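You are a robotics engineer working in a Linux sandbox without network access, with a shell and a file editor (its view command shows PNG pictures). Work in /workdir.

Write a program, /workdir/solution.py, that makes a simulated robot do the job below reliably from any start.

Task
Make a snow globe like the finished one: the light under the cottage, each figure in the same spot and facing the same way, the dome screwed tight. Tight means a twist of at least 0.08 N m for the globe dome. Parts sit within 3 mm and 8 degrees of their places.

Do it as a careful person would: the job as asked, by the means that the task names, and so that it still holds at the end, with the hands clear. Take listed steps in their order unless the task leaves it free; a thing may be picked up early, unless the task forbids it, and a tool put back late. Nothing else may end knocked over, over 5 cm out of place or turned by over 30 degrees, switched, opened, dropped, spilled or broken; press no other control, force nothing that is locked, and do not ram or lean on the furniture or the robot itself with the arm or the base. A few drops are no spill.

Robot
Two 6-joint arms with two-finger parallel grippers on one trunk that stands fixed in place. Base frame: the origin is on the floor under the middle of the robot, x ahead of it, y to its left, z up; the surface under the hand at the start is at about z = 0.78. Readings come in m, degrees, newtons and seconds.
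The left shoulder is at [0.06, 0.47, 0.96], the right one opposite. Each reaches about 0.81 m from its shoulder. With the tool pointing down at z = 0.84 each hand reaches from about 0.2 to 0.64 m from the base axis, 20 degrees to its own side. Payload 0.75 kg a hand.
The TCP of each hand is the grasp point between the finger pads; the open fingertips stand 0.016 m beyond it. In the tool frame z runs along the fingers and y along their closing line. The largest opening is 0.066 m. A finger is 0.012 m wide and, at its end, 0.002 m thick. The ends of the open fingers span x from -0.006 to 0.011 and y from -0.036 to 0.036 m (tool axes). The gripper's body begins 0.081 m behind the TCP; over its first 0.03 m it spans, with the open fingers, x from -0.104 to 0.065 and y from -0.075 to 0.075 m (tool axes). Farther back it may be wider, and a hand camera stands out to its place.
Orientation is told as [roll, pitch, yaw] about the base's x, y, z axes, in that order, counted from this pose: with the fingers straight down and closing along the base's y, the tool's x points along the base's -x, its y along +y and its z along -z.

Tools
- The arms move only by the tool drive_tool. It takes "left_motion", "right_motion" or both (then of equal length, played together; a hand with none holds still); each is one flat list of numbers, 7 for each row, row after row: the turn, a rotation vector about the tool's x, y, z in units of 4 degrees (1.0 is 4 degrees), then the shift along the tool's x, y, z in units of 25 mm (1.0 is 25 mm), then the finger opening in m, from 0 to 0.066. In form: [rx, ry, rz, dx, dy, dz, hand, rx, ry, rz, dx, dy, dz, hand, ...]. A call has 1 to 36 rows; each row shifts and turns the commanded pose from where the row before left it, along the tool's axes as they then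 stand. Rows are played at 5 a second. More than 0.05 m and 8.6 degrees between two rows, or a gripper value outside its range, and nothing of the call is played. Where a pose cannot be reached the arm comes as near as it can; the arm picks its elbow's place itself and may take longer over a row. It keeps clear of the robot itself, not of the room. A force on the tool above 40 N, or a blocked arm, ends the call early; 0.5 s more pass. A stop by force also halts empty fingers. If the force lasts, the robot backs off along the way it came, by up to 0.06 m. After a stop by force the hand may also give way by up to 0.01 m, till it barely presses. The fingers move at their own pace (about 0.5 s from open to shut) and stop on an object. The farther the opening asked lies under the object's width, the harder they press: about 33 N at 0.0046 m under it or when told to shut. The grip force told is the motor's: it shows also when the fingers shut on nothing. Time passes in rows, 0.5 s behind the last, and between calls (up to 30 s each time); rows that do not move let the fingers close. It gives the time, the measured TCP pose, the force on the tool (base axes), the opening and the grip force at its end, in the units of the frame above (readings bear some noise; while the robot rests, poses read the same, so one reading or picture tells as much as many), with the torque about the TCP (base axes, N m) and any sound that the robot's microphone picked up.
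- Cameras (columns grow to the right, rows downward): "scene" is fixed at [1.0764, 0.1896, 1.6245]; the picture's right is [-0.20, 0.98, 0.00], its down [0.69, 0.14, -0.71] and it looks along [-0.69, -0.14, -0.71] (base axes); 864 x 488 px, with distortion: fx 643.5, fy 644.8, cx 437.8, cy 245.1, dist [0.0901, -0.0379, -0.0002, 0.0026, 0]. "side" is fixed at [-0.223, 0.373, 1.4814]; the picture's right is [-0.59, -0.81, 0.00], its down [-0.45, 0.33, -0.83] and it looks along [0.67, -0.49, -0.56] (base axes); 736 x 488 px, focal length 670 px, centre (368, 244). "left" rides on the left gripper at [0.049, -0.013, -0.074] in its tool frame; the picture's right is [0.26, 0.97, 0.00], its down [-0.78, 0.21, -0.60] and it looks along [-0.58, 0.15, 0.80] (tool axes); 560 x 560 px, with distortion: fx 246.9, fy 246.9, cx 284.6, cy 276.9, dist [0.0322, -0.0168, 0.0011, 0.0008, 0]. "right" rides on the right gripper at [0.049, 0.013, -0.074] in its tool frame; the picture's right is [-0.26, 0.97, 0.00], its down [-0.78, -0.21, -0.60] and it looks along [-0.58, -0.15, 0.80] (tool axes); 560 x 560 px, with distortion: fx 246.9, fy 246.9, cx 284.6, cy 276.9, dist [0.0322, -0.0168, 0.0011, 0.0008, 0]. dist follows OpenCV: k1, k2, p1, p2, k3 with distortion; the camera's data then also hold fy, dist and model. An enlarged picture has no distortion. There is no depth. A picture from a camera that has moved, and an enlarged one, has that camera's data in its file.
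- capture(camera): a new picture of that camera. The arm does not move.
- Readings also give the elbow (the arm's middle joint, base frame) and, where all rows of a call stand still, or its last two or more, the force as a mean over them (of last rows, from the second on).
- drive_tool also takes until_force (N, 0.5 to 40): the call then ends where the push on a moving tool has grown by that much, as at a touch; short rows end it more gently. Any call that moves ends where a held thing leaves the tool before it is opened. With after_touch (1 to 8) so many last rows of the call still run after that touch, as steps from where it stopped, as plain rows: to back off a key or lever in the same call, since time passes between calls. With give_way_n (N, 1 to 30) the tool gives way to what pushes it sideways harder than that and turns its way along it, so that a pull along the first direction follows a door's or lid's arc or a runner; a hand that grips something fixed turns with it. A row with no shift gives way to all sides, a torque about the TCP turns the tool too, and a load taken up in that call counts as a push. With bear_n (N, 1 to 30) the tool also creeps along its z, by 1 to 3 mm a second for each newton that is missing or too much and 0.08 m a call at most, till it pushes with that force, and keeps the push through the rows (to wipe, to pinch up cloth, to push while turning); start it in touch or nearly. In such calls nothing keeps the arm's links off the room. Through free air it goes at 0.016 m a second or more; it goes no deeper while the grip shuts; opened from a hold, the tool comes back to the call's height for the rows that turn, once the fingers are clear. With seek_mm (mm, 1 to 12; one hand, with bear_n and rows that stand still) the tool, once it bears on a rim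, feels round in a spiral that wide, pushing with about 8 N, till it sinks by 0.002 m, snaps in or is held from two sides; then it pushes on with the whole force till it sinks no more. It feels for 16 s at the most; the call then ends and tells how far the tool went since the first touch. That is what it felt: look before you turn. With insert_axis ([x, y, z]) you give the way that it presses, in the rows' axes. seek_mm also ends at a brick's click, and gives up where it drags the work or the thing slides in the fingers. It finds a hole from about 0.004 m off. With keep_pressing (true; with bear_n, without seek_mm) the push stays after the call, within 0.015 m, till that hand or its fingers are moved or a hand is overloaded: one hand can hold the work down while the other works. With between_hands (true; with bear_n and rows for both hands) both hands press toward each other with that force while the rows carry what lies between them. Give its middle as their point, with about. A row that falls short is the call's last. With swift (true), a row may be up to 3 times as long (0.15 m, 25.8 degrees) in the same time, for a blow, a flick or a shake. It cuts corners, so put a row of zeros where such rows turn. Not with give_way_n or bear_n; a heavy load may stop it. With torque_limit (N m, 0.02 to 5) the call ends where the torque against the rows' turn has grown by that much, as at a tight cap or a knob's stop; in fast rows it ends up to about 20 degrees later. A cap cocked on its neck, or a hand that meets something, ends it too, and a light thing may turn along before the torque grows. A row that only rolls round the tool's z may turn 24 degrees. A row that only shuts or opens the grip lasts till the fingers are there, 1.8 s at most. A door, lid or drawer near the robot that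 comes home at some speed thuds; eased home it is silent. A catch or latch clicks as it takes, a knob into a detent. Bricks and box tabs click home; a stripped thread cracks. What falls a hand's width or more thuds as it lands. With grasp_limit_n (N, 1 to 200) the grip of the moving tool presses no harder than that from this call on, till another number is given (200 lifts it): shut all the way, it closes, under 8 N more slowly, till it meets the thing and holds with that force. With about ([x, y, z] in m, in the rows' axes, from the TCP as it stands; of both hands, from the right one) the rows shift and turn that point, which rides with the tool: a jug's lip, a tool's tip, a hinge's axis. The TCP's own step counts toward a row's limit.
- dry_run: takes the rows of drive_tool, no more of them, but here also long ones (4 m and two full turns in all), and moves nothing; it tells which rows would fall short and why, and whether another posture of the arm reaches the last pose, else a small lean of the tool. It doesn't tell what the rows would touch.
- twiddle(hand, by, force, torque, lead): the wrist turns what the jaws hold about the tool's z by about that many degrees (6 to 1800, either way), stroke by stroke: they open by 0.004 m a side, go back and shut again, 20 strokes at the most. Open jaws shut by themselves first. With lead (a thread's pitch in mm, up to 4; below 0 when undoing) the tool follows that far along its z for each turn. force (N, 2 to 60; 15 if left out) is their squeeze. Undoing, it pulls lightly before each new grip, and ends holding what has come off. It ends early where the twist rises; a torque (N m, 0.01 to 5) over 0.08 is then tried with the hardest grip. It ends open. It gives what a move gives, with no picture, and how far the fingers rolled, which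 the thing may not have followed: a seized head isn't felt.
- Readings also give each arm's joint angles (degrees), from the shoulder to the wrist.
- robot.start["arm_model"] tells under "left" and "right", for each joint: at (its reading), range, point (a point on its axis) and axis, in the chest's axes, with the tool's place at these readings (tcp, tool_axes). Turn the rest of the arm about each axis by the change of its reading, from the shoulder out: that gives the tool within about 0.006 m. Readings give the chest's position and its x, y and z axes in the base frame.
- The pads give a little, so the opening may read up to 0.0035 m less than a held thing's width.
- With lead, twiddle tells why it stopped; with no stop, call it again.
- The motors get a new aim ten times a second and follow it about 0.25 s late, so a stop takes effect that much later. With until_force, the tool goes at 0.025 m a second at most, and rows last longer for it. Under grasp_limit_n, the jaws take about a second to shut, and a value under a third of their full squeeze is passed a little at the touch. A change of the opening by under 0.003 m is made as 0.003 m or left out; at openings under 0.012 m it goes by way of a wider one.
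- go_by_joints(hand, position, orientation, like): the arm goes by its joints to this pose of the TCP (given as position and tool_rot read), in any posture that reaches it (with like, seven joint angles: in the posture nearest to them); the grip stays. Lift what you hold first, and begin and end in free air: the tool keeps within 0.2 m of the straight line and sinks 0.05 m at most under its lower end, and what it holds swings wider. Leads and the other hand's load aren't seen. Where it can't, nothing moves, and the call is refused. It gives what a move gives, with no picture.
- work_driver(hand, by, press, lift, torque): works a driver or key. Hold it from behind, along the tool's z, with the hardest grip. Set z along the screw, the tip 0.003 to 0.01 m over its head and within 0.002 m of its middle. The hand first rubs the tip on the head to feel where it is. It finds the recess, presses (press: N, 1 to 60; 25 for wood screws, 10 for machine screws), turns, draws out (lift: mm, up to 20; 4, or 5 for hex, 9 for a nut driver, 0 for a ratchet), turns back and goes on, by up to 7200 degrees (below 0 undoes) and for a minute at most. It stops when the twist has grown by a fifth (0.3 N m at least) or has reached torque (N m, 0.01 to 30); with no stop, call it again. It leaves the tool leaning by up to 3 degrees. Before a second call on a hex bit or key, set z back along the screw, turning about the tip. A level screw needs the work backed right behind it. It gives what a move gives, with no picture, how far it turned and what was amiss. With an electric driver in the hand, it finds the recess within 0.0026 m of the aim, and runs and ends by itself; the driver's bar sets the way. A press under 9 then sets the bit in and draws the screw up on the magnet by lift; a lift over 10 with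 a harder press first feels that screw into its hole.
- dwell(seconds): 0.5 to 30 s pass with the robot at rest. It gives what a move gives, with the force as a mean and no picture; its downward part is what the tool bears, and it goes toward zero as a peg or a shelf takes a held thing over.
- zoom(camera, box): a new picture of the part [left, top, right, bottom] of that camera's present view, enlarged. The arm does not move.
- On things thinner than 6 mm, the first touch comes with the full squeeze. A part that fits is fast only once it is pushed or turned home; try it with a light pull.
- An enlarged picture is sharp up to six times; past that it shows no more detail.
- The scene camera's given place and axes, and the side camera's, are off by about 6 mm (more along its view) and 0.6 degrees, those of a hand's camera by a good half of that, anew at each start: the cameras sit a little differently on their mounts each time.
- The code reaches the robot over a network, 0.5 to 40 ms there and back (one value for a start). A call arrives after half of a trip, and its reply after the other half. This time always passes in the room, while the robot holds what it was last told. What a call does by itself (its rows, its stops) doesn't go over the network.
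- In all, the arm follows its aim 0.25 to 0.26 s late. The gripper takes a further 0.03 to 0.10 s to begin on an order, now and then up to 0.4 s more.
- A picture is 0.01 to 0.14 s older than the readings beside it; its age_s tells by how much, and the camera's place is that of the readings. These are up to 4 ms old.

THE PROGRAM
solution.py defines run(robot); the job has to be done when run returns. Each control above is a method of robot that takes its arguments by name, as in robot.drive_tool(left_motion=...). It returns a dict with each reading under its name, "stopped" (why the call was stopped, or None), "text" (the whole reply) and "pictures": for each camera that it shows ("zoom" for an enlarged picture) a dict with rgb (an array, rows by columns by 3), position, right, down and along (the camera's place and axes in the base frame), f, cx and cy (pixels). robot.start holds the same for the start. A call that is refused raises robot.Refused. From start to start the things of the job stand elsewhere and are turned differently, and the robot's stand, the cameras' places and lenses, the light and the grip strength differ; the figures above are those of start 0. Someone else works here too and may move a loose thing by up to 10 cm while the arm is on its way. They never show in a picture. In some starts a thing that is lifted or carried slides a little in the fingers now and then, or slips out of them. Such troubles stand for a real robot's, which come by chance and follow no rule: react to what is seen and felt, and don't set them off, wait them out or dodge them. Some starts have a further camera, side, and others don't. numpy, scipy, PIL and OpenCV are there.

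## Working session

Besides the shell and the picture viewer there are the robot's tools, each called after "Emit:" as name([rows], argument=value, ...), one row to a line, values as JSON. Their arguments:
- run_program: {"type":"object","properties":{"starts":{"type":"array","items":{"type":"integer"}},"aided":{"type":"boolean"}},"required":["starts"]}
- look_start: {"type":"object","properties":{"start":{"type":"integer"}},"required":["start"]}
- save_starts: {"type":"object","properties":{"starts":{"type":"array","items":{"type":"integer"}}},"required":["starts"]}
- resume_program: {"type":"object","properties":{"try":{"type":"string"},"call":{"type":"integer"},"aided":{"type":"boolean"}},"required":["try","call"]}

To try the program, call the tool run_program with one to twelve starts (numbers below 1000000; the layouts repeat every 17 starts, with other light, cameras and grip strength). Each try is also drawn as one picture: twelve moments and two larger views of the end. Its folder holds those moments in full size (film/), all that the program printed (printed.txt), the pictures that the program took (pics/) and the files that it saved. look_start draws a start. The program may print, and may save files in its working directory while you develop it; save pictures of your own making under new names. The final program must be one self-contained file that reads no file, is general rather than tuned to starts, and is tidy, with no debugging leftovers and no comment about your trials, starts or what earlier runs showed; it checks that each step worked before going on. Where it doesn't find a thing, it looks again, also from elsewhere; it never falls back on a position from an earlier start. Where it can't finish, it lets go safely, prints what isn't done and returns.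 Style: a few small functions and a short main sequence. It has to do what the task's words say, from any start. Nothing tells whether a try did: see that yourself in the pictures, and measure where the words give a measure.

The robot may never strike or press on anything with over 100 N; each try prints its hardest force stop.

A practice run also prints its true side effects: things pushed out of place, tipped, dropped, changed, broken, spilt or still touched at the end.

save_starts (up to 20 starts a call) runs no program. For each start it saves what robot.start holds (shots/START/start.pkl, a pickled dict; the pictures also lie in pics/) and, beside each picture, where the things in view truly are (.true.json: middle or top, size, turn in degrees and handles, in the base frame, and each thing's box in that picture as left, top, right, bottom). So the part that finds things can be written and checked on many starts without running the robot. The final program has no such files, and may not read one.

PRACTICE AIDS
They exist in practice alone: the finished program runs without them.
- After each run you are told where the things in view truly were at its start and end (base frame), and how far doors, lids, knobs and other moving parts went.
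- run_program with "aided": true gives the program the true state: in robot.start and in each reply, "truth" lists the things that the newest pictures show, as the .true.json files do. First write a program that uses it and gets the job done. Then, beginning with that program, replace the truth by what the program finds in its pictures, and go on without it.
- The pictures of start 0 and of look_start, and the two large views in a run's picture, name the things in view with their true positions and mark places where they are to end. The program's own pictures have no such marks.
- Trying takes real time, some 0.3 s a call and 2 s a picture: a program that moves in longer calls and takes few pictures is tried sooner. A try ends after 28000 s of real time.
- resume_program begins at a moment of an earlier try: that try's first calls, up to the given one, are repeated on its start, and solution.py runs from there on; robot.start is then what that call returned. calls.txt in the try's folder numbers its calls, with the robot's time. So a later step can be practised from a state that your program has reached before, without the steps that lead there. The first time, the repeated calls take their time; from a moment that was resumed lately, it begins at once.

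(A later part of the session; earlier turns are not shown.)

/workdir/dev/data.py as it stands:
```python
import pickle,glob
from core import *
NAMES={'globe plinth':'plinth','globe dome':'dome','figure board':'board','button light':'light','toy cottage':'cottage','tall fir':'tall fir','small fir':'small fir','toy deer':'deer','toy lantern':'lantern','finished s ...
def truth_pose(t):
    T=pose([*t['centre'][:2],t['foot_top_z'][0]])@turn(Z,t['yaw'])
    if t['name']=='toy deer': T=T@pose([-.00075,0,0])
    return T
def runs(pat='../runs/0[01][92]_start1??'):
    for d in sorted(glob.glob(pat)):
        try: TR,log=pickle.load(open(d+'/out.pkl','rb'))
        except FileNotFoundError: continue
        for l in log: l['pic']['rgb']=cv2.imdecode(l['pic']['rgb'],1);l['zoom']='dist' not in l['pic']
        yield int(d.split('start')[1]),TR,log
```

```bash
cd /workdir; ls; ls dev src; wc -l src/*.py; cat src/a_geom.py
```

```text
dev
pics
runs
shots
solution.py
src
start0
dev:
__pycache__
build.py
cam0.py
col.pkl
collect.py
core.py
data.py
dv.py
ex.py
kin.pkl
lib0.py
m1.png
m2.png
m3.png
mont.py
shapes0.py
t1.py
t10.py
t11.py
t2.py
t3.py
t4.py
t5.py
t6.py
t7.py
t8.py
t9.py
truth.txt
v.png

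src:
a_geom.py
b_view.py
c_kin.py
d_arm.py
e_plan.py
  176 src/a_geom.py
  170 src/b_view.py
   32 src/c_kin.py
  135 src/d_arm.py
   81 src/e_plan.py
  594 total
import collections
import itertools

import cv2
import numpy as np
from scipy.spatial import ConvexHull
from scipy.spatial.transform import Rotation

MM, TABLE = 0.001, 0.78
X, Y, Z = np.eye(3)
inv = np.linalg.inv
norm = np.linalg.norm


# ---------------------------------------------------------------- poses (4 x 4 matrices)

def pose(p=(0, 0, 0), R=np.eye(3)):
    T = np.eye(4)
    T[:3, :3], T[:3, 3] = R, p
    return T


def turn(axis, degrees):
    return pose(R=cv2.Rodrigues(np.radians(degrees) * np.asarray(axis, float))[0])


def rotvec(T):
    return Rotation.from_matrix(T[:3, :3]).as_rotvec()


def place(T, points):
    return points @ T[:3, :3].T + T[:3, 3]


def unit(v):
    return v / (norm(v, axis=-1, keepdims=True) + 1e-12)


def nudged(T, step):
    """T shifted by step[:3] and turned about its own origin by step[3:], in outer axes."""
    return pose(T[:3, 3] + step[:3], cv2.Rodrigues(np.array(step[3:], float))[0] @ T[:3, :3])


def step_to(A, B):
    return np.r_[B[:3, 3] - A[:3, 3], rotvec(B @ inv(A))]


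def angle(a, b):
    return np.degrees(np.arccos(np.clip(unit(a) @ unit(b), -1, 1)))


def heading(v):
    return np.degrees(np.arctan2(v[1], v[0]))


# ---------------------------------------------------------------- shapes

class Shape:
    """A body made of convex pieces (colour, corners in mm), with points along its edges."""

    def __init__(self, *pieces, spacing=0.8):
        self.pieces, self.planes, rows = pieces, [], []
        for k, (_, corners) in enumerate(pieces):
            hull = ConvexHull(np.array(corners, float) * MM)
            faces = hull.equations
            self.planes.append(faces[np.unique(faces.round(5), axis=0, return_index=True)[1]])
            for i, c in itertools.product(range(len(faces)), range(3)):
                j = hull.neighbors[i, c]
                if j > i and faces[i, :3] @ faces[j, :3] < 0.99999:
                    a, b = hull.points[np.delete(hull.simplices[i], c)]
                    n = max(1, round(norm(b - a) / (spacing * MM)))
                    rows += [[*(a + (b - a) * (s + 0.5) / n), *unit(b - a), *faces[i, :3], *faces[j, :3], k]
                             for s in range(n)]
        rows = np.array(rows)
        colours = np.array([colour for colour, _ in pieces])[rows[:, 12].astype(int)]
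        seam = np.zeros(len(rows), bool)
        for (colour, _), planes in zip(pieces, self.planes):
            for one, other in (rows[:, 6:9], rows[:, 9:12]), (rows[:, 9:12], rows[:, 6:9]):
                seam |= (colours == colour) & (depth(planes, rows[:, :3] + (0.4 * one - 0.1 * other) * MM) < 0)
        self.points, self.along, self.left, self.right = np.split(rows[~seam, :12], 4, axis=1)
        self.colours = colours[~seam]
        self.corners = np.vstack([corners for _, corners in pieces]) * MM
        self.middle = (self.corners.min(0) + self.corners.max(0)) / 2
        self.radius = norm(self.corners - self.middle, axis=1).max()

    def hides(self, eye, points):
        """Which of the points (own frame) cannot be seen from the eye."""
        hidden = np.zeros(len(points), bool)
        for planes in self.planes:
            start = planes[:, :3] @ eye + planes[:, 3] + 0.03 * MM
            rate = (points - eye) @ planes[:, :3].T
            at = -start / np.where(abs(rate) < 1e-12, 1e-12, rate)
            hidden |= np.where(rate < 0, at, 0).max(1) < np.where(rate >= 0, at, 1).min(1).clip(max=1)
        return hidden

    def outline(self, T, eye, others=()):
        """The visible edges at pose T: points, outward and lengthwise directions, colours, and which are creases."""
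        own_eye = place(inv(T), eye)
        ray = self.points - own_eye
        a, b = (ray * self.left).sum(1), (ray * self.right).sum(1)
        crease = (a < 0) & (b < 0) & ((self.left * self.right).sum(1) < 0.75)
        keep = np.flatnonzero((a * b < 0) | crease)
        keep = keep[~self.hides(own_eye, self.points[keep])]
        for shape, U in others:
            keep = keep[~shape.hides(place(inv(U), eye), place(inv(U) @ T, self.points[keep]))]
        out = unit(np.cross(self.along[keep], ray[keep]))
        out *= np.sign((out * (self.left + self.right)[keep]).sum(1) + 1e-9)[:, None]
        return (place(T, self.points[keep]), out @ T[:3, :3].T, self.along[keep] @ T[:3, :3].T,
                self.colours[keep], crease[keep])


def depth(planes, points):
    """Roughly how far the points lie outside a convex piece (below 0: inside)."""
    return (points @ planes[:, :3].T + planes[:, 3]).max(-1)


def lathe(*rings, at=(0, 0), sides=36):
    a = np.linspace(0, 2 * np.pi, sides, endpoint=False)
    return np.vstack([np.c_[at[0] + r * np.cos(a), at[1] + r * np.sin(a), z + 0 * a] for r, z in rings])


def box(xs, ys, zs):
    return np.array(list(itertools.product(xs, ys, zs)))


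def slab(half, *xz):
    return np.array([(x, y, z) for x, z in xz for y in (-half, half)])


def fir(*tiers):
    return Shape(("tan", lathe((3.2, 0), (4, 0.8), (4, 9.5))), ("tan", lathe((8, 9.5), (8, 19.5))),
                 *[("green", lathe((r, z), (r, z + 3), (top_r, top_z))) for r, z, top_r, top_z in tiers])


FINGER = np.array([[16, 0, 9.3, 0, 1.85], [-25, -14.5, 17.7, 3.9, 19.3], [-75, -22, 34, 3, 32]])  # z, x span, y span


def fingers(gap, stages=2):
    """The two fingers in the tool's frame; with one stage, only their well-known outer ends."""
    cuts = [[box((a, b), side * (gap / MM / 2 + np.array([c, d])), [z]) for z, a, b, c, d in FINGER] for side in (-1, 1)]
    return Shape(*[("black", np.vstack(cut[k:k + 2])) for cut in cuts for k in range(stages)], spacing=stages ** 4)


DEER_SIDE = [
    [(-11.4, 13.3), (-8.4, 13.3), (-7.7, 24.3), (-10.5, 24.3)], [(-6.4, 13.3), (-3.6, 13.3), (-4.1, 24.3), (-6.7, 24.3)],
    [(1.2, 13.3), (4.1, 13.3), (4.3, 24.3), (1.6, 24.3)], [(6.5, 13.3), (9.3, 13.3), (8.3, 24.3), (5.5, 24.3)],
    [(-10.5, 24.1), (8.3, 24.3), (9.5, 28.8), (8.8, 31.1), (4.6, 33.2), (-7.7, 32.8), (-10.7, 30.3), (-11.3, 27.8)],
    [(4.6, 33.2), (7.3, 39.6), (10.3, 40), (10.7, 35.6), (8.8, 31.1)],
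    [(10.3, 40), (14.7, 38.8), (15.5, 36.9), (14.2, 35.1), (10.7, 35.6)],
    [(3.8, 46.5), (4.9, 47.1), (8.7, 40.8), (7.3, 39.6)], [(11.1, 46.6), (12.3, 46.1), (10.3, 40), (8.7, 40.8)],
    [(-14, 32.7), (-13, 33.9), (-9.4, 31.8), (-11, 29.8)]]
SHAPES = {
    "light": Shape(("white", lathe((7.2, 0), (8, 0.8), (8, 16))), ("yellow", lathe((4, 16), (4, 21), (2, 24)))),
    "cottage": Shape(("red", box((-18, 18), (-14, 14), (0, 26))),
                     ("white", np.vstack([box((-19, 19), (-16, 16), (26, 26.4)), box((-19, 19), [0], [41])]))),
    "tall fir": fir((12.9, 19.5, 7.05, 38.17), (10.57, 38.17, 4.56, 56.83), (7.69, 56.83, 0.7, 75.5)),
    "small fir": fir((10.91, 19.5, 5.95, 30.83), (8.93, 30.83, 3.87, 42.17), (6.55, 42.17, 0.6, 53.5)),
    "lantern": Shape(("black", lathe((3.2, 0), (4, 0.8), (4, 9.5))), ("black", lathe((7, 9.5), (7, 17.5), (3, 20.5))),
                     ("black", lathe((3, 20.5), (3, 48.5))), ("yellow", lathe((6, 48.5), (6, 57.5))),
                     ("black", lathe((7, 57.5), (7, 59.5), (1, 65.5)))),
    "deer": Shape(("brown", box((-7, 7), (-4, 4), (0, 9.5))), ("brown", box((-13, 13), (-4, 4), (9.5, 13.4))),
                  *[("brown", slab(4, *corners)) for corners in DEER_SIDE]),
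    "board": Shape(("wood", box((-85, 85), (-62.5, 62.5), (0, 16))), spacing=3),
    "dome": Shape(("gold", lathe((60, 0), (60, 11.2), sides=72)), ("gold", lathe((13.1, 123.4), (13.1, 137.3), (7, 141))), spacing=2),
    "plinth": Shape(("red", lathe((66, 0), (66, 5), sides=72)), ("red", lathe((63, 5), (63, 10), (61, 25), sides=72)),
                    ("white", lathe((54.05, 35.9), (54.05, 36), sides=72)),
                    *[("hole", lathe((4.25, 36), (4.25, 36.02), at=at, sides=24)) for at in ((-36, 8), (36, 8), (22, -30))],
                    ("hole", box((-21.25, -6.75), (-32.25, -23.75), (36, 36.02))),
                    ("white", box((-18.4, 18.4), (7.6, 36.4), (36, 36.02))), spacing=1.5),
}
SEATS = {  # where each part's foot belongs in the plinth's frame, as in the finished globe
    "light": (0, 22, 24), "cottage": (0, 22, 32), "tall fir": (-36, 8, 26.5), "small fir": (36, 8, 26.5),
    "deer": (-14, -28, 26.5), "lantern": (22, -30, 26.5), "dome": (0, 0, 25)}
SHAPES["sample"] = Shape(*SHAPES["plinth"].pieces[:2], spacing=2,
                         *[(colour, np.add(corners, SEATS[name])) for name in ("dome", "cottage", "tall fir", "small fir")
                           for colour, corners in SHAPES[name].pieces if colour != "tan"])
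```

```bash
cd /workdir; cat src/b_view.py
```

```text
# ---------------------------------------------------------------- pictures and pose fitting

TINTS = {  # ln(red / green), ln(blue / green), how far each may be off, and the range of brightness
    "white": (0, 0, 0.08, 0.1, 110, 999), "black": (0, 0, 0.12, 0.16, 1, 95), "hole": (0, 0, 9, 9, 1, 170),
    "red": (0.95, -0.03, 0.55, 0.2, 25, 999), "green": (-0.45, -0.35, 0.25, 0.25, 25, 999),
    "yellow": (0.12, -0.72, 0.16, 0.33, 80, 999), "gold": (0.15, -0.6, 0.16, 0.35, 45, 999),
    "tan": (0.13, -0.26, 0.12, 0.15, 45, 999),
    "brown": (0.32, -0.36, 0.24, 0.3, 20, 165), "wood": (0.19, -0.28, 0.12, 0.16, 55, 999)}


class View:
    """One picture with its camera, whose pose is `frame`."""

    def __init__(self, picture):
        self.rgb = cv2.GaussianBlur(np.asarray(picture["rgb"], np.float32), (0, 0), 0.7)
        self.frame = pose(picture["position"], np.c_[picture["right"], picture["down"], picture["along"]])
        self.f = np.array([picture["f"], picture.get("fy", picture["f"])])
        self.centre = np.array([picture["cx"], picture["cy"]])
        self.k1, self.k2 = picture.get("dist", (0, 0))[:2]
        self.size = np.array(self.rgb.shape[1::-1])
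        self.tints = {}

    @property
    def eye(self):
        return self.frame[:3, 3]

    def pixels(self, points):
        p = place(inv(self.frame), points)
        xy = p[..., :2] / p[..., 2:].clip(0.005)
        r = (xy[..., :1] ** 2 + xy[..., 1:] ** 2).clip(max=3)
        return self.centre + self.f * xy * (1 + self.k1 * r + self.k2 * r * r)

    def pixel_size(self, point):
        return max((point - self.eye) @ self.frame[:3, 2], 0.02) / self.f[0]

    def shows(self, points, margin=2):
        uv = self.pixels(points)
        return ((uv > margin) & (uv < self.size - 1 - margin)).all(-1)

    def sample(self, image, points, border=cv2.BORDER_CONSTANT):
        """The image's values at a two-dimensional array of points in space."""
        uv = self.pixels(points).astype(np.float32) - 0.5
        return cv2.remap(image, uv[..., 0], uv[..., 1], cv2.INTER_LINEAR, borderMode=border)

    def tint(self, colour):
        """How well each pixel suits the colour, from 0 to 1."""
        if colour not in self.tints:
            u, v, du, dv, dark, bright = TINTS[colour]
            r, g, b = np.log(self.rgb + 8).transpose(2, 0, 1)
            light = self.rgb.max(2) + 1
            miss = ((r - g - u) / du) ** 2 + ((b - g - v) / dv) ** 2
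            self.tints[colour] = 1 / (1 + miss ** 3 + (dark / light) ** 8 + (light / bright) ** 8)
        return self.tints[colour]


def enlarged(robot, camera, view, point, radius):
    """A new picture of the part of the camera's view that holds a ball round the point."""
    half = view.size * np.clip(radius / view.pixel_size(point) / view.size[1], 1 / 12, 1 / 2)
    centre = view.pixels(point).clip(half, view.size - half)
    return robot.zoom(camera=camera, box=np.r_[centre - half, centre + half].round().tolist())["pictures"]["zoom"]


def grid(reach, step, a=X, b=Y):
    s = np.arange(-round(reach / step), round(reach / step) + 1) * step
    return (s[:, None, None] * a + s[:, None] * b).reshape(-1, 3)


def match(view, shape, poses, shifts, grain, others=()):
    """Of all the poses, each shifted in all the ways, the one whose outline best parts its colours from the rest."""
    best = 0.0, poses[0]
    for T in poses:
        points, out, _, colours, crease = shape.outline(T, view.eye, others)
        score, total = np.zeros(len(shifts)), 1e-9
        for colour in set(colours[~crease]):
            k = np.flatnonzero((colours == colour) & ~crease)
            weight, k = len(k) ** 0.5, k[::len(k) // 40 + 1]
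            inner, outer = (view.sample(view.tint(colour), points[k] + s * out[k] + shifts[:, None]) for s in (-grain, grain))
            score, total = score + weight * (inner * (1 - 0.8 * outer)).mean(1), total + weight
        if score.max() / total > best[0]:
            best = score.max() / total, pose(shifts[score.argmax()]) @ T
    return best


def edge_candidates(view, outline, reach):
    """For each outline point, offsets (m) of the picture's edges across it, and how well each suits."""
    points, out, along, colours, crease = outline
    pixel = view.pixel_size(points.mean(0))
    n = int(np.clip(reach / pixel, 4, 80)) + 3
    offsets = np.arange(-n, n + 1) * pixel
    across = points[:, None] + out[:, None] * offsets[:, None]
    rgb = np.mean([view.sample(view.rgb, across + s * pixel * along[:, None], cv2.BORDER_REPLICATE) for s in (-1.5, 0, 1.5)], 0)
    slope = norm(rgb[:, 2:] - rgb[:, :-2], axis=2) / np.sqrt(rgb[:, 1:-1].mean(2) + 20)
    before, mid, after = slope[:, 1:-3], slope[:, 2:-2], slope[:, 3:-1]
    shift = 0.5 * (before - after) / np.minimum(before - 2 * mid + after, -1e-6)
    sharp = (mid - 0.5 * (slope[:, :-4] + slope[:, 4:])).clip(0) * ((mid > before) & (mid >= after))
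    tint = np.zeros(across.shape[:2])
    for colour in set(colours):
        tint[colours == colour] = view.sample(view.tint(colour), across[colours == colour])
    inner, outer = tint[:, :-6], tint[:, 6:]
    suits = np.where(crease[:, None], np.maximum(inner, outer), inner * (1 - 0.3 * outer))
    return offsets[3:-3] + pixel * shift.clip(-0.5, 0.5), sharp ** 2 / (sharp ** 2 + 0.3 ** 2) * (0.1 + 0.9 * suits), pixel


def refine(view, shape, T, spread, reach=2 * MM, others=()):
    """Fit the shape's pose to the picture's edges. `spread` is how far T may be off (mm x 3, degrees x 3).
    Gives the pose and the share of its outline that was found."""
    start, share = T, 0.0
    prior = np.diag((np.array(spread) * np.r_[MM, MM, MM, np.radians([1, 1, 1])]) ** -2.0)
    for width in reach * np.array([1, 0.6, 0.3, 0.12, 0.05]):
        outline = shape.outline(T, view.eye, others)
        outline = [a[view.shows(outline[0])] for a in outline]
        points, out, crease = outline[0], outline[1], outline[4]
        if (~crease).sum() < 12:
            return start, 0.0
        offsets, weight, pixel = edge_candidates(view, outline, 2 * width)
        J = np.c_[out, np.cross(points - T[:3, 3], out)]
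        step, drift = np.zeros(6), step_to(start, T)
        for sigma in np.maximum(width * np.linspace(0.7, 0.35, 6), 0.8 * pixel):
            w = weight * np.exp(-0.5 * ((offsets - (J @ step)[:, None]) / sigma) ** 2)
            w /= (w.sum(1, keepdims=True) + 0.15) * (sigma + 0.1 * MM) ** 2 * len(points) / 100
            step = np.linalg.solve(J.T @ (J * w.sum(1)[:, None]) + prior, J.T @ (w * offsets).sum(1) - prior @ drift)
        T = nudged(T, step)
        near = abs(offsets - (J @ step)[:, None]) < pixel + 0.15 * MM
        share = (weight * near).max(1)[~crease].mean()
    return T, share


# ---------------------------------------------------------------- finding things

Kind = collections.namedtuple("Kind", "colour grain yaws lying")
KINDS = {  # telling colour, search step, yaws to try, and how else it may lie (turns about its x and y)
    "sample": Kind("red", 3 * MM, range(0, 360, 30), []),
    "plinth": Kind("white", 2.5 * MM, range(0, 360, 6), []),
    "dome": Kind("gold", 2.5 * MM, [0], []),
    "board": Kind("wood", 3 * MM, range(0, 180, 6), []),
    "cottage": Kind("red", 1.5 * MM, range(0, 180, 10), [(137.4, 0), (85.6, 0), (0, 87.8)]),
    "tall fir": Kind("green", 1.5 * MM, [0], [(0, 97.1)]),
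    "small fir": Kind("green", 1.5 * MM, [0], [(0, 99.9)]),
    "lantern": Kind("yellow", 1.2 * MM, [0], [(0, 90)]),
    "deer": Kind("brown", 1.2 * MM, range(0, 360, 10), [(90, 0), (-90, 0)]),
    "light": Kind("yellow", 1.2 * MM, [0], [(0, 90)])}


def resting(name, xy, level, lying=(0, 0), yaw=0):
    """The pose of a thing that rests at this level with its middle over xy."""
    T = turn(Z, yaw) @ turn(X, lying[0]) @ turn(Y, lying[1])
    corners = place(T, SHAPES[name].corners)
    return pose([*(xy - place(T, SHAPES[name].middle)[:2]), level - corners[:, 2].min()]) @ T


def spun(name, T, degrees):
    """The thing's pose turned about the upright through its middle."""
    middle = place(T, SHAPES[name].middle)
    return pose(middle) @ turn(Z, degrees) @ pose(-middle) @ T


def blobs(view, name, spots, level):
    """Those of the spots (rows by columns by 3) where the thing's telling colour gathers, the strongest first."""
    shape, colour = SHAPES[name], KINDS[name].colour
    patch = shape.points[shape.colours == colour]
    if name == "dome":
        patch = patch[patch[:, 2] > 0.1]
    spots = spots + Z * (level + patch[:, 2].mean())
    sigma = 0.7 * patch.std(0).mean() / view.pixel_size(spots[view.shows(spots)].reshape(-1, 3).mean(0))
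    tint = view.tint(colour)
    heat = view.sample(cv2.GaussianBlur(tint, (0, 0), sigma) - 0.7 * cv2.GaussianBlur(tint, (0, 0), 3 * sigma), spots)
    peaks = (heat == cv2.dilate(heat, np.ones((7, 7)))) & (heat > 0.03)
    return spots[peaks][np.argsort(-heat[peaks]), :2]
```

```bash
cd /workdir; cat src/c_kin.py src/d_arm.py src/e_plan.py
```

```text
# ---------------------------------------------------------------- arm kinematics

UPPER, FOREARM, HAND, WIDEST = 0.3059, 0.3, 0.2, 0.066
DOWN = np.diag([-1.0, 1, -1, 1])
ALONG_HAND = pose(R=[[0, 0, 1], [0, 1, 0], [-1, 0, 0]])


def forward(shoulder, q):
    """The tool's pose for the angles (degrees) of waist, upper arm, elbow, forearm roll, wrist and hand roll."""
    return (pose(shoulder) @ turn(Z, q[0]) @ turn(Y, q[1]) @ pose(X * UPPER) @ turn(Y, q[2]) @ pose(X * FOREARM)
            @ turn(X, q[3]) @ turn(Y, q[4]) @ turn(X, q[5]) @ pose(X * HAND) @ ALONG_HAND)


def inverse(shoulder, T):
    """The joint angles for one or many tool poses, and the wrist's distance from the shoulder."""
    wrist = T[..., :3, 3] - HAND * T[..., :3, 2] - shoulder
    span = norm(wrist, axis=-1)
    waist = np.arctan2(wrist[..., 1], wrist[..., 0])
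    elbow = np.arccos(((span ** 2 - UPPER ** 2 - FOREARM ** 2) / (2 * UPPER * FOREARM)).clip(-1, 1))
    upper = -np.arcsin(wrist[..., 2] / span) - np.arctan2(FOREARM * np.sin(elbow), UPPER + FOREARM * np.cos(elbow))
    fore = Rotation.from_euler("ZY", np.stack([waist, upper + elbow], -1)).as_matrix()
    W = np.swapaxes(fore, -1, -2) @ T[..., :3, :3] @ ALONG_HAND[:3, :3].T
    q = [waist, upper, elbow, np.arctan2(W[..., 1, 0], -W[..., 2, 0]), np.arccos(W[..., 0, 0].clip(-1, 1)),
         np.arctan2(W[..., 0, 1], W[..., 0, 2])]
    return np.degrees(np.stack(q, -1)), span


def tool_pose(position, yaw, lean=0.0):
    """Fingers down, turned by yaw and leaning forward (away from the camera's side) by lean."""
    return pose(position) @ turn(Z, yaw) @ turn(Y, -lean) @ DOWN


# ---------------------------------------------------------------- one arm

class Trouble(Exception):
    """A step did not work out."""


LAG = np.array([[-0.12, -1.6, -0.7, -0.25, -0.4, -0.2],     # command minus reading of a joint that turns down
                [0.12, 0.6, 0.45, 0.2, 0.25, 0.2]])          # and of one that turns up, in degrees


class Arm:
    """Steers one arm by its joints, making up for their friction and for the errors of their readings."""

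    def __init__(self, robot, side):
        self.robot, self.side = robot, side
        chest = pose(robot.start["chest position"], np.transpose(robot.start["chest axes"]))
        self.base = place(chest, np.array(robot.start["arm_model"][side]["point"][1]))
        self.shoulder = self.base.copy()                        # where it is in the scene camera's reckoning
        self.offsets = np.zeros(6)                              # true minus read joint angles
        self.doubt = np.diag([1.0, 0.7, 0.7, 2.5, 2.0, 1.5]) ** 2
        self.camera_shift = np.zeros(3)                         # true minus given place, in tool axes
        self.way = np.zeros(6, int)
        self.opening = WIDEST
        self.note(robot.start)
        self.aim = self.read.copy()
        self.lens = View(robot.start["pictures"][side])
        self.mount = inv(self.tool) @ self.lens.frame

    def note(self, reply):
        R = Rotation.from_euler("xyz", reply[self.side + "_tool_rot"], degrees=True).as_matrix()
        self.read = inverse(self.base, pose(reply[self.side + "_position"], R) @ DOWN)[0]
        self.gap = reply[self.side + "_grip_width"]
        self.reply = reply

    @property
    def joints(self):
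        return self.read + self.offsets

    @property
    def tool(self):
        return forward(self.shoulder, self.joints)

    def play(self, aims, pace=1.0, **options):
        """Lead the command through these joint angles; a stop by the robot raises Trouble."""
        rows = []
        for aim in aims:
            line = [forward(self.shoulder, q) for q in np.linspace(self.aim, aim, 9)]
            steps = np.array([step_to(a, b) for a, b in zip(line, line[1:])])
            count = 8 * max(norm(steps[:, :3], axis=1).max() / 0.04, norm(steps[:, 3:], axis=1).max() / 0.14) / pace
            line = [forward(self.shoulder, q) for q in np.linspace(self.aim, aim, int(count) + 2)]
            for step in (inv(a) @ b for a, b in zip(line, line[1:])):
                rows.append([*np.degrees(rotvec(step)) / 4, *step[:3, 3] / 0.025, self.opening])
            self.aim = np.array(aim)
        for first in range(0, len(rows), 36):
            motion = {self.side + "_motion": np.ravel(rows[first:first + 36]).tolist()}
            self.note(self.robot.drive_tool(**motion, **options))
            if self.reply["stopped"]:
                self.aim = self.read + LAG.mean(0)
                raise Trouble(f"the {self.side} arm was stopped: {self.reply['stopped']}")

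    def follow(self, path, pace=1.0):
        """Go through true joint angles, taking up each joint's friction before it turns."""
        aims, here = [], self.read
        for there in np.array(path) - self.offsets:
            self.way = np.where(abs(there - here) > 0.03, there > here, self.way).astype(int)
            lag = LAG[self.way, range(6)]
            aims += [here + lag, there + lag]
            here = there
        self.play(aims + aims[-1:], pace)

    def glide(self, T, pace=0.4):
        """Go to a pose in a straight line."""
        start = self.tool
        step = step_to(start, T)
        shares = np.linspace(0, 1, int(norm(step[:3]) / 0.02) + 2)[1:]
        self.follow([inverse(self.shoulder, nudged(start, s * step))[0] for s in shares], pace)

    def nudge(self, shift):
        """Shift the tool a little with the three big joints alone, which answer more finely than the wrist."""
        rates = np.array([forward(self.shoulder, self.joints + 0.1 * e)[:3, 3] - self.tool[:3, 3] for e in np.eye(6)[:3]]) / 0.1
        turns = np.linalg.solve(rates.T, shift)
        edge = self.read[:3] + 0.8 * LAG[(turns > 0).astype(int), range(3)] + 0.2 * LAG.mean(0)[:3]
        slack = np.where(turns > 0, np.maximum(edge - self.aim[:3], 0), np.minimum(edge - self.aim[:3], 0))
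        eager = (abs(turns) * norm(rates, axis=1) / MM).clip(max=1)
        aim = self.aim + np.r_[turns + eager * slack, 0, 0, 0]
        self.play([aim, aim])

    def settle(self, position, within, tries=8):
        """Bring the tool's centre to a point nearby; sideways errors count twice as much as those in height."""
        for _ in range(tries):
            miss = position - self.tool[:3, 3]
            if norm(miss * [1, 1, 0.5]) < within:
                return
            self.nudge(miss)

    def grip(self, opening, **options):
        self.opening = float(np.clip(opening, 0, WIDEST))
        self.play([self.aim] * 3, **options)

    def look(self, point=None, radius=None):
        """A picture from the hand's camera, enlarged round the point if one is given."""
        picture = self.robot.capture(camera=self.side)["pictures"][self.side] if point is None else None
        if picture is None:
            self.lens.frame = self.tool @ pose(self.camera_shift) @ self.mount
            picture = enlarged(self.robot, self.side, self.lens, point, radius)
        view = View(picture)
        view.frame = self.tool @ pose(self.camera_shift) @ inv(forward(self.base, self.read)) @ view.frame
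        return view

    def find_fingers(self):
        """Learn where the camera truly sits from how it sees the fingers."""
        found = []
        for opening in (WIDEST, 0.058, 0.05, 0.042):
            self.grip(opening)
            view = self.look(self.tool[:3, 3], 0.055)
            view.frame = inv(self.tool) @ view.frame
            tips, (right, down, along) = fingers(self.gap, 1), view.frame[:3, :3].T
            T = match(view, tips, [pose(d * MM * along) for d in range(-9, 10, 3)], grid(11 * MM, MM, right, down), MM)[1]
            for reach in (2.5 * MM, MM):
                T = refine(view, tips, T, (4, 4, 4, 0.3, 0.3, 0.3), reach)[0]
            found.append(T[:3, 3])
        self.camera_shift -= np.median(found, 0)

    def calibrate(self, T):
        """Learn the joints' offsets from a thing, seen at pose T, that truly stands level on the table."""
        own = inv(self.tool) @ T
        miss = lambda q: (forward(self.shoulder, q) @ own)[[0, 1, 2], [2, 2, 3]] - [0, 0, TABLE]
        H = np.array([miss(self.joints + 0.1 * e) - miss(self.joints) for e in np.eye(6)]).T / 0.1
        self.doubt += 0.1 ** 2 * np.eye(6)
        gain = self.doubt @ H.T @ inv(H @ self.doubt @ H.T + np.diag([0.005, 0.005, 0.5 * MM]) ** 2)
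        self.offsets -= gain @ miss(self.joints)
        self.doubt -= gain @ H @ self.doubt
        return self.tool @ own


# ---------------------------------------------------------------- planning

LIMITS = np.array([[-170, -170, 15, -130, 12, -170], [170, -11, 150, 130, 122, 170]])
GLASS = [lathe((r, 0), (r, z)) for r, z in ((60, 92), (52, 108), (38, 122))]
BODY = np.array([[x, y, -98, 19] for x in np.linspace(-88, 52, 6) for y in np.linspace(-58, 58, 5)]
                + [[0, 0, z, 42] for z in (-140, -170, -200)] + [[49, 0, -80, 20]]) * MM


class Room:
    """The things as a height map that tells how much free space there is beside any point."""

    def __init__(self, things, without=None):
        prisms = [place(T, np.array(corners) * MM) for name, T in things.items() if name != without
                  for corners in [c for _, c in SHAPES[name].pieces]
                  + [c + Z * 25 * (name == "sample") for c in GLASS if name in ("dome", "sample")]]
        height = np.full((900, 450), TABLE, np.float32)
        for corners in sorted(prisms, key=lambda c: c[:, 2].max()):
            cv2.fillConvexPoly(height, cv2.convexHull(self.cells(corners)), round(corners[:, 2].max(), 3))
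        self.levels = np.unique(height)
        self.gaps = np.array([(2 * cv2.distanceTransform(np.uint8(height < level), cv2.DIST_L2, 3)).clip(0, 250).astype(np.uint8)
                              for level in [*self.levels, 9]])

    @staticmethod
    def cells(points):
        return np.round((points[..., :2] + [0, 0.9]) / (2 * MM)).clip(0, [449, 899]).astype(np.int32)

    def clearance(self, centres, radii, headroom):
        """The least gap (mm) beside any ball of each set of balls."""
        cell = self.cells(centres)
        level = np.searchsorted(self.levels, centres[..., 2] - radii - headroom)
        return (self.gaps[level, cell[..., 1], cell[..., 0]] - radii / MM).min(-1)


def arm_balls(arm, tools, gap, load=np.zeros((0, 3))):
    """Balls that cover fingers, hand, forearm and load at each of the tool's poses."""
    balls = [*BODY, *np.c_[load, np.zeros(len(load))]]
    for z in (16, 13, 9, 4, -2, -9, -17, -25, -40, -55, -70):
        a, b, c, d = (np.interp(-z, -FINGER[:, 0], column) for column in FINGER[:, 1:].T)
        r = (d - c) / 2
        balls += [np.array([x, side * (gap / MM / 2 + c + r), min(z, 16 - r), r]) * MM
                  for x in np.linspace(a + r, b - r, 3) for side in (-1, 1)]
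    balls = np.array(balls)
    waist, upper = np.radians(inverse(arm.shoulder, tools)[0][:, :2].T)
    elbow = arm.shoulder + UPPER * np.c_[np.cos(waist) * np.cos(upper), np.sin(waist) * np.cos(upper), -np.sin(upper)]
    wrist = tools[:, :3, 3] - HAND * tools[:, :3, 2]
    forearm = np.linspace(elbow, wrist, 7, axis=1)
    hand = balls[:, :3] @ tools[:, :3, :3].transpose(0, 2, 1) + tools[:, None, :3, 3]
    return np.concatenate([hand, forearm], 1), np.r_[balls[:, 3], [35 * MM] * 7]


def strain(arm, room, tools, gap, rise):
    """How awkward each tool pose is, with the way straight up from it; infinite where it cannot be had."""
    cost = np.zeros(len(tools))
    for height in (0, rise, 0.5 * rise, 0.2 * rise):
        k = np.flatnonzero(np.isfinite(cost))
        raised = pose(height * Z) @ tools[k]
        q = inverse(arm.shoulder, raised)[0]
        slack = np.minimum(q - LIMITS[0], LIMITS[1] - q).min(1)
        cost[k[slack <= 0]] = np.inf
        k, raised, slack = k[slack > 0], raised[slack > 0], slack[slack > 0]
        if len(k) == 0:
            break
        free = room.clearance(*arm_balls(arm, raised, gap), 1.5 * MM)
        cost[k] = np.maximum(cost[k], np.where(free > 1.5, 8 / (slack + 2) + 12 / free.clip(1), np.inf))
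    return cost


def travel(arm, room, goal, load=np.zeros((0, 3))):
    """Swing the arm to the joint angles `goal`, no higher than it takes to pass over everything."""
    start = arm.joints
    ends = [forward(arm.shoulder, q)[:3, 3] for q in (start, goal)]
    for height in np.arange(min(p[2] for p in ends), 1.2, 0.015):
        lifts = [np.degrees(max(height - p[2], 0) / norm((p - arm.shoulder)[:2])) for p in ends]
        over = [(q + lift * np.array([0, -1, 0, 0, np.cos(np.radians(q[3])), 0])).clip(*LIMITS)
                for q, lift in zip((start, goal), lifts)]
        tools = np.array([forward(arm.shoulder, q) for q in np.linspace(*over, 40)])
        if room.clearance(*arm_balls(arm, tools, arm.gap, load), 15 * MM).min() > 15:
            break
    arm.follow([*over, goal], pace=0.6 if len(load) else 1.0)
```

```bash
cd /workdir; cat dev/ex.py dev/build.py solution.py; cat dev/truth.txt | head -40
```

```text
import sys,os,pickle
from core import *
from data import NAMES,truth_pose
from dv import draw
np.set_printoptions(precision=2,suppress=True,linewidth=170,floatmode='fixed')
F=open('log.txt','w');N=[0]
def log(*a): print(*a,file=F,flush=True)
def snap(tag,view,items,others=()):
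    N[0]+=1;cv2.imwrite(f'v{N[0]:02d}_{tag}.png',draw(view,items,others,crop=False,size=560))
def truth(r): return {NAMES[t['name']]:truth_pose(t) for t in r['truth'] if t['name'] in NAMES}
PARK={'left':np.array([10,-105,105,0,75,0.]),'right':np.array([-15,-105,105,0,75,0.])}
PAD=np.array([4.5,0,11])*MM
def hold(h,yaw,lean,x=0): return pose([x*MM,0,h*MM])@turn(Z,yaw)@turn(Y,-lean)@DOWN@pose(-PAD)
def up(T,mm): return pose(Z*mm*MM)@T
def sight(arm,name,T,reach,others=(),spread=(5,5,2,.7,.7,5),yaws=(0,),tag=''):
    sh,k=SHAPES[name],KINDS[name]
    v=arm.look(place(T,sh.middle),sh.radius+reach+5*MM)
    others=[(fingers(arm.gap),arm.tool),*others]
    if reach>2*MM: T=match(v,sh,[spun(name,T,y) for y in yaws],grid(reach,k.grain),k.grain,others)[1]
    T,q=refine(v,sh,T,spread,1.5*k.grain,others)
    snap(name+tag,v,[(sh,T)],others)
    return T,q
def start(robot,side='right'):
    A={h:Arm(robot,h) for h in('left','right')}
    th=truth(robot.start)
    for h,a in A.items(): travel(a,Room(th),PARK[h])
    th.update(truth(robot.capture(camera='scene')))
    a=A[side];c=th['plinth'][:3,3]
    T=tool_pose(c+Z*.14,heading(c-a.shoulder),12)
    travel(a,Room(th),inverse(a.shoulder,T)[0].clip(*LIMITS));a.find_fingers();log('camera',a.camera_shift/MM)
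    for k in range(2):
        T,q=sight(a,'plinth',th['plinth'],(.03,.005)[k],spread=(9,9,9,5,5,5),yaws=(-4,0,4))
        T=a.calibrate(T);log('plinth',q,step_to(th['plinth'],T)*[1e3,1e3,1e3,57,57,57],a.offsets)
        d=(th['plinth']-T)[:3,3]*[1,1,0];a.shoulder+=d;th['plinth']=pose(d)@T
    return a,th
def inhand(a,name,H,v,others=()):
    import copy
    w=copy.copy(v);w.frame=inv(a.tool)@v.frame
    o=[(fingers(a.gap),np.eye(4)),*[(s,inv(a.tool)@U) for s,U in others]]
    return refine(w,SHAPES[name],H,(3,1.5,3,3,5,3),1.5*MM,o)
def best(a,th,name,T,h,yaws,leans,gap,rise,x=0):
    G=[hold(h,y,l,x) for y in yaws for l in leans];L=[l for y in yaws for l in leans]
    c=strain(a,Room(th,name),T@np.array(G),gap,rise)+((np.array(L)-12)/25)**2
    return G[c.argmin()],c.min()
def pick(a,th,name,G,width,rise,force=25):
    sh=SHAPES[name];T=th[name];o=[(SHAPES['board'],th['board'])]
    a.opening=min(width+.018,WIDEST)
    travel(a,Room(th),inverse(a.shoulder,up(T@G,rise))[0])
    T,q=sight(a,name,T,.02,o);log('seen',name,round(q,2),(T-th[name])[:3,3]/MM)
    a.glide(up(T@G,rise-5));a.glide(up(T@G,12));a.settle(up(T@G,12)[:3,3],1.5*MM)
    T0=T;T,q=sight(a,name,T,.003,o);log('seen',name,round(q,2),(T-T0)[:3,3]/MM)
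    a.glide(T@G);t=a.reply['time'];a.settle((T@G)[:3,3],.8*MM);log('at',step_to(a.tool,T@G)*[1e3,1e3,1e3,57,57,57],round(a.reply['time']-t,1))
    H=inv(a.tool)@T
    a.grip(0,grasp_limit_n=force);log('gap',a.gap,a.reply[a.side+'_finger_force'])
    a.glide(up(a.tool,25),.15)
    v=a.look(place(a.tool@H,sh.middle),sh.radius+.01);H2,q=inhand(a,name,H,v);snap('inhand',v,[(sh,a.tool@H2)],[(fingers(a.gap),a.tool)])
    log('inhand',round(q,2),step_to(H,H2)*[1e3,1e3,1e3,57,57,57],a.gap)
    del th[name]
    return H2
def both(a,th,name,H,tag=''):
    sh=SHAPES[name];v=a.look(place(th['plinth'],np.array([0,0,.04]))*.5+.5*place(a.tool@H,sh.middle),.065)
    o=[(fingers(a.gap),a.tool),(sh,a.tool@H)]
    T=match(v,SHAPES['plinth'],[th['plinth']],grid(5*MM,1.25*MM),1.5*MM,o)[1]
    T,q=refine(v,SHAPES['plinth'],T,(4,4,3,1.5,1.5,3),2.5*MM,o)
    th['plinth']=T
    H2,q2=inhand(a,name,H,v,[(SHAPES['plinth'],T)])
    snap('both'+tag,v,[(SHAPES['plinth'],T),(sh,a.tool@H2)],o[:1])
    rel=inv(T@pose(np.array(SEATS[name])*MM))@a.tool@H2
    log(' both',tag,round(q,2),round(q2,2),'rel',rel[:3,3]/MM,'tilt',rel[:2,2]*57,'H moved',step_to(H,H2)*[1e3,1e3,1e3,57,57,57],'pl',T[:3,3]/MM)
    return H2
import glob
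src=''.join(open(f).read() for f in sorted(glob.glob('/workdir/src/?_*.py')))
open('/workdir/dev/core.py','w').write(src)
import sys
sys.path.insert(0,'/workdir/dev')
from ex import *
def run(robot):
    a,th=start(robot)
    name,h,w='small fir',21,.022
    G,c=best(a,th,name,th[name],h,range(0,360,15),[15],w+.018,.06);log('cost',c)
    H=pick(a,th,name,G,w,60)
    seat=lambda:th['plinth']@pose(np.array(SEATS[name])*MM)
    G2,c=best(a,th,name,seat(),h,range(0,360,15),[15],w+.01,.06);log('cost',c)
    spin=G2@inv(G)
    goal=lambda mm,d=0:pose(Z*mm*MM+d)@seat()@spin@inv(H)
    travel(a,Room(th),inverse(a.shoulder,goal(35))[0],place(H,SHAPES[name].corners[::9]))
    H=both(a,th,name,H);th['plinth']=a.calibrate(th['plinth'])
    rad=unit((seat()[:3,3]-a.shoulder)*[1,1,0]);tan=np.cross(Z,rad)
    for d in (0*rad,1.2*rad,1.2*tan,-2*rad,-2*tan):
        d=d*MM;log('--- offset',d/MM@np.c_[rad,tan])
        a.glide(goal(20));a.glide(goal(15));H=both(a,th,name,H,'hi')
        p=lambda mm:a.tool[:3,3]+(seat()[:3,3]+Z*mm*MM+d-(a.tool@H)[:3,3])
        t=a.reply['time'];a.settle(p(12),.4*MM,12);log('settled in',round(a.reply['time']-t,1));H=both(a,th,name,H,'lo')
        for mm in (10,8,6,4,2,0):
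            e=p(mm)-a.tool[:3,3];e[2]=-2*MM;a.nudge(e)
            log('   ',mm,(a.tool[:3,3]-p(0))/MM@np.c_[rad,tan,Z],'lag',a.aim-a.read,a.reply['right_ft_force'])
        H=both(a,th,name,H,'in')
        a.glide(up(a.tool,14),.2)
0 [0.0001, 0.0001, 0.9599] [1.0, -0.0002, 0.0] ['scene', 'right', 'left', 'side'] [1.0764 0.1896 1.6245] [0.3305, 0.1274, 1.031] [0.3548, -0.2211, 1.036]
    globe plinth ([0.499, -0.135, 0.798], [0.132, 0.132, 0.036], -16.0, 0, [0.78, 0.816])
    finished snow globe ([0.399, -0.497, 0.863], [0.132, 0.132, 0.166], -85.0, 0, [0.78, 0.946])
    globe dome ([0.391, -0.323, 0.85], [0.12, 0.12, 0.141], 7.0, 0, [0.78, 0.921])
    figure board ([0.397, 0.056, 0.788], [0.17, 0.125, 0.016], -93.0, 0, [0.78, 0.796])
    button light ([0.373, -0.119, 0.792], [0.016, 0.016, 0.024], -84.0, 0, [0.78, 0.804])
    toy cottage ([0.357, -0.195, 0.8], [0.038, 0.032, 0.041], 93.0, 0, [0.78, 0.821])
    tall fir ([0.558, 0.003, 0.818], [0.026, 0.026, 0.076], -49.0, 0, [0.78, 0.855])
    small fir ([0.426, 0.194, 0.807], [0.022, 0.022, 0.054], 72.0, 0, [0.78, 0.833])
    toy deer ([0.362, 0.058, 0.81], [0.03, 0.008, 0.047], -93.0, 0, [0.786, 0.834])
    toy lantern ([0.434, 0.11, 0.819], [0.014, 0.014, 0.066], -93.0, 0, [0.786, 0.852])
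    others ['soft dusting brush', 'flat paintbrush', 'small sorting dish', 'paste spatula', 'fox card', 'clear wrapper']
1 [-0.0001, 0.0001, 0.96] [1.0, 0.0, 0.0] ['scene', 'right', 'left', 'side'] [1.0572 0.2746 1.4199] [0.3303, 0.1281, 1.0247] [0.364, -0.2064, 1.0325]
    globe plinth ([0.428, -0.128, 0.798], [0.132, 0.132, 0.036], -92.0, 0, [0.78, 0.816])
    finished snow globe ([0.367, -0.495, 0.863], [0.132, 0.132, 0.166], -106.0, 0, [0.78, 0.946])
    globe dome ([0.396, -0.314, 0.85], [0.12, 0.12, 0.141], -113.0, 0, [0.78, 0.921])
    figure board ([0.317, 0.046, 0.788], [0.17, 0.125, 0.016], -91.0, 0, [0.78, 0.796])
    button light ([0.292, -0.185, 0.792], [0.016, 0.016, 0.024], 124.0, 0, [0.78, 0.804])
    toy cottage ([0.356, -0.009, 0.816], [0.038, 0.032, 0.041], 164.0, 0, [0.796, 0.837])
    tall fir ([0.482, -0.025, 0.818], [0.026, 0.026, 0.076], -92.0, 0, [0.78, 0.855])
    small fir ([0.419, 0.087, 0.807], [0.022, 0.022, 0.054], -104.0, 0, [0.78, 0.833])
    toy deer ([0.282, 0.046, 0.81], [0.03, 0.008, 0.047], -91.0, 0, [0.786, 0.834])
    toy lantern ([0.353, 0.1, 0.819], [0.014, 0.014, 0.066], -91.0, 0, [0.786, 0.852])
    others ['soft dusting brush', 'small sorting dish', 'paste spatula', 'flat paintbrush', 'clear wrapper', 'fox card']
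2 [0.0, 0.0001, 0.9601] [1.0, -0.0002, 0.0] ['scene', 'right', 'left', 'side'] [0.9986 0.3508 1.7694] [0.3962, 0.6055, 0.9896] [0.3023, -0.3243, 1.0794]
    globe plinth ([0.489, -0.247, 0.798], [0.132, 0.132, 0.036], -113.0, 0, [0.78, 0.816])
    finished snow globe ([0.454, -0.564, 0.863], [0.132, 0.132, 0.166], -91.0, 0, [0.78, 0.946])
    globe dome ([0.511, -0.416, 0.85], [0.12, 0.12, 0.141], -90.0, 0, [0.78, 0.921])
    figure board ([0.45, -0.05, 0.788], [0.17, 0.125, 0.016], -90.0, 0, [0.78, 0.796])
    button light ([0.468, 0.052, 0.792], [0.016, 0.016, 0.024], -103.0, 0, [0.78, 0.804])
    toy cottage ([0.355, 0.048, 0.8], [0.038, 0.032, 0.041], 28.0, 0, [0.78, 0.821])
    tall fir ([0.364, -0.167, 0.818], [0.026, 0.026, 0.076], -7.0, 0, [0.78, 0.855])
    small fir ([0.39, -0.402, 0.807], [0.022, 0.022, 0.054], 33.0, 0, [0.78, 0.833])
    toy deer ([0.415, -0.051, 0.81], [0.03, 0.008, 0.047], -90.0, 0, [0.786, 0.834])
    toy lantern ([0.485, 0.005, 0.819], [0.014, 0.014, 0.066], -90.0, 0, [0.786, 0.852])
    others ['greeting card', 'patterned paper sheet', 'foam tape roll']
3 [-0.0, -0.0, 0.9599] [1.0, 0.0, 0.0] ['scene', 'right', 'left', 'side'] [-0.1991  0.2053  1.5962] [0.3471, 0.0715, 1.037] [0.3349, -0.2501, 1.0288]
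    globe plinth ([0.365, -0.176, 0.798], [0.132, 0.132, 0.036], 180.0, 0, [0.78, 0.816])
    finished snow globe ([0.327, -0.503, 0.863], [0.132, 0.132, 0.166], -85.0, 0, [0.78, 0.946])
    globe dome ([0.345, -0.337, 0.85], [0.12, 0.12, 0.141], -13.0, 0, [0.78, 0.921])
```

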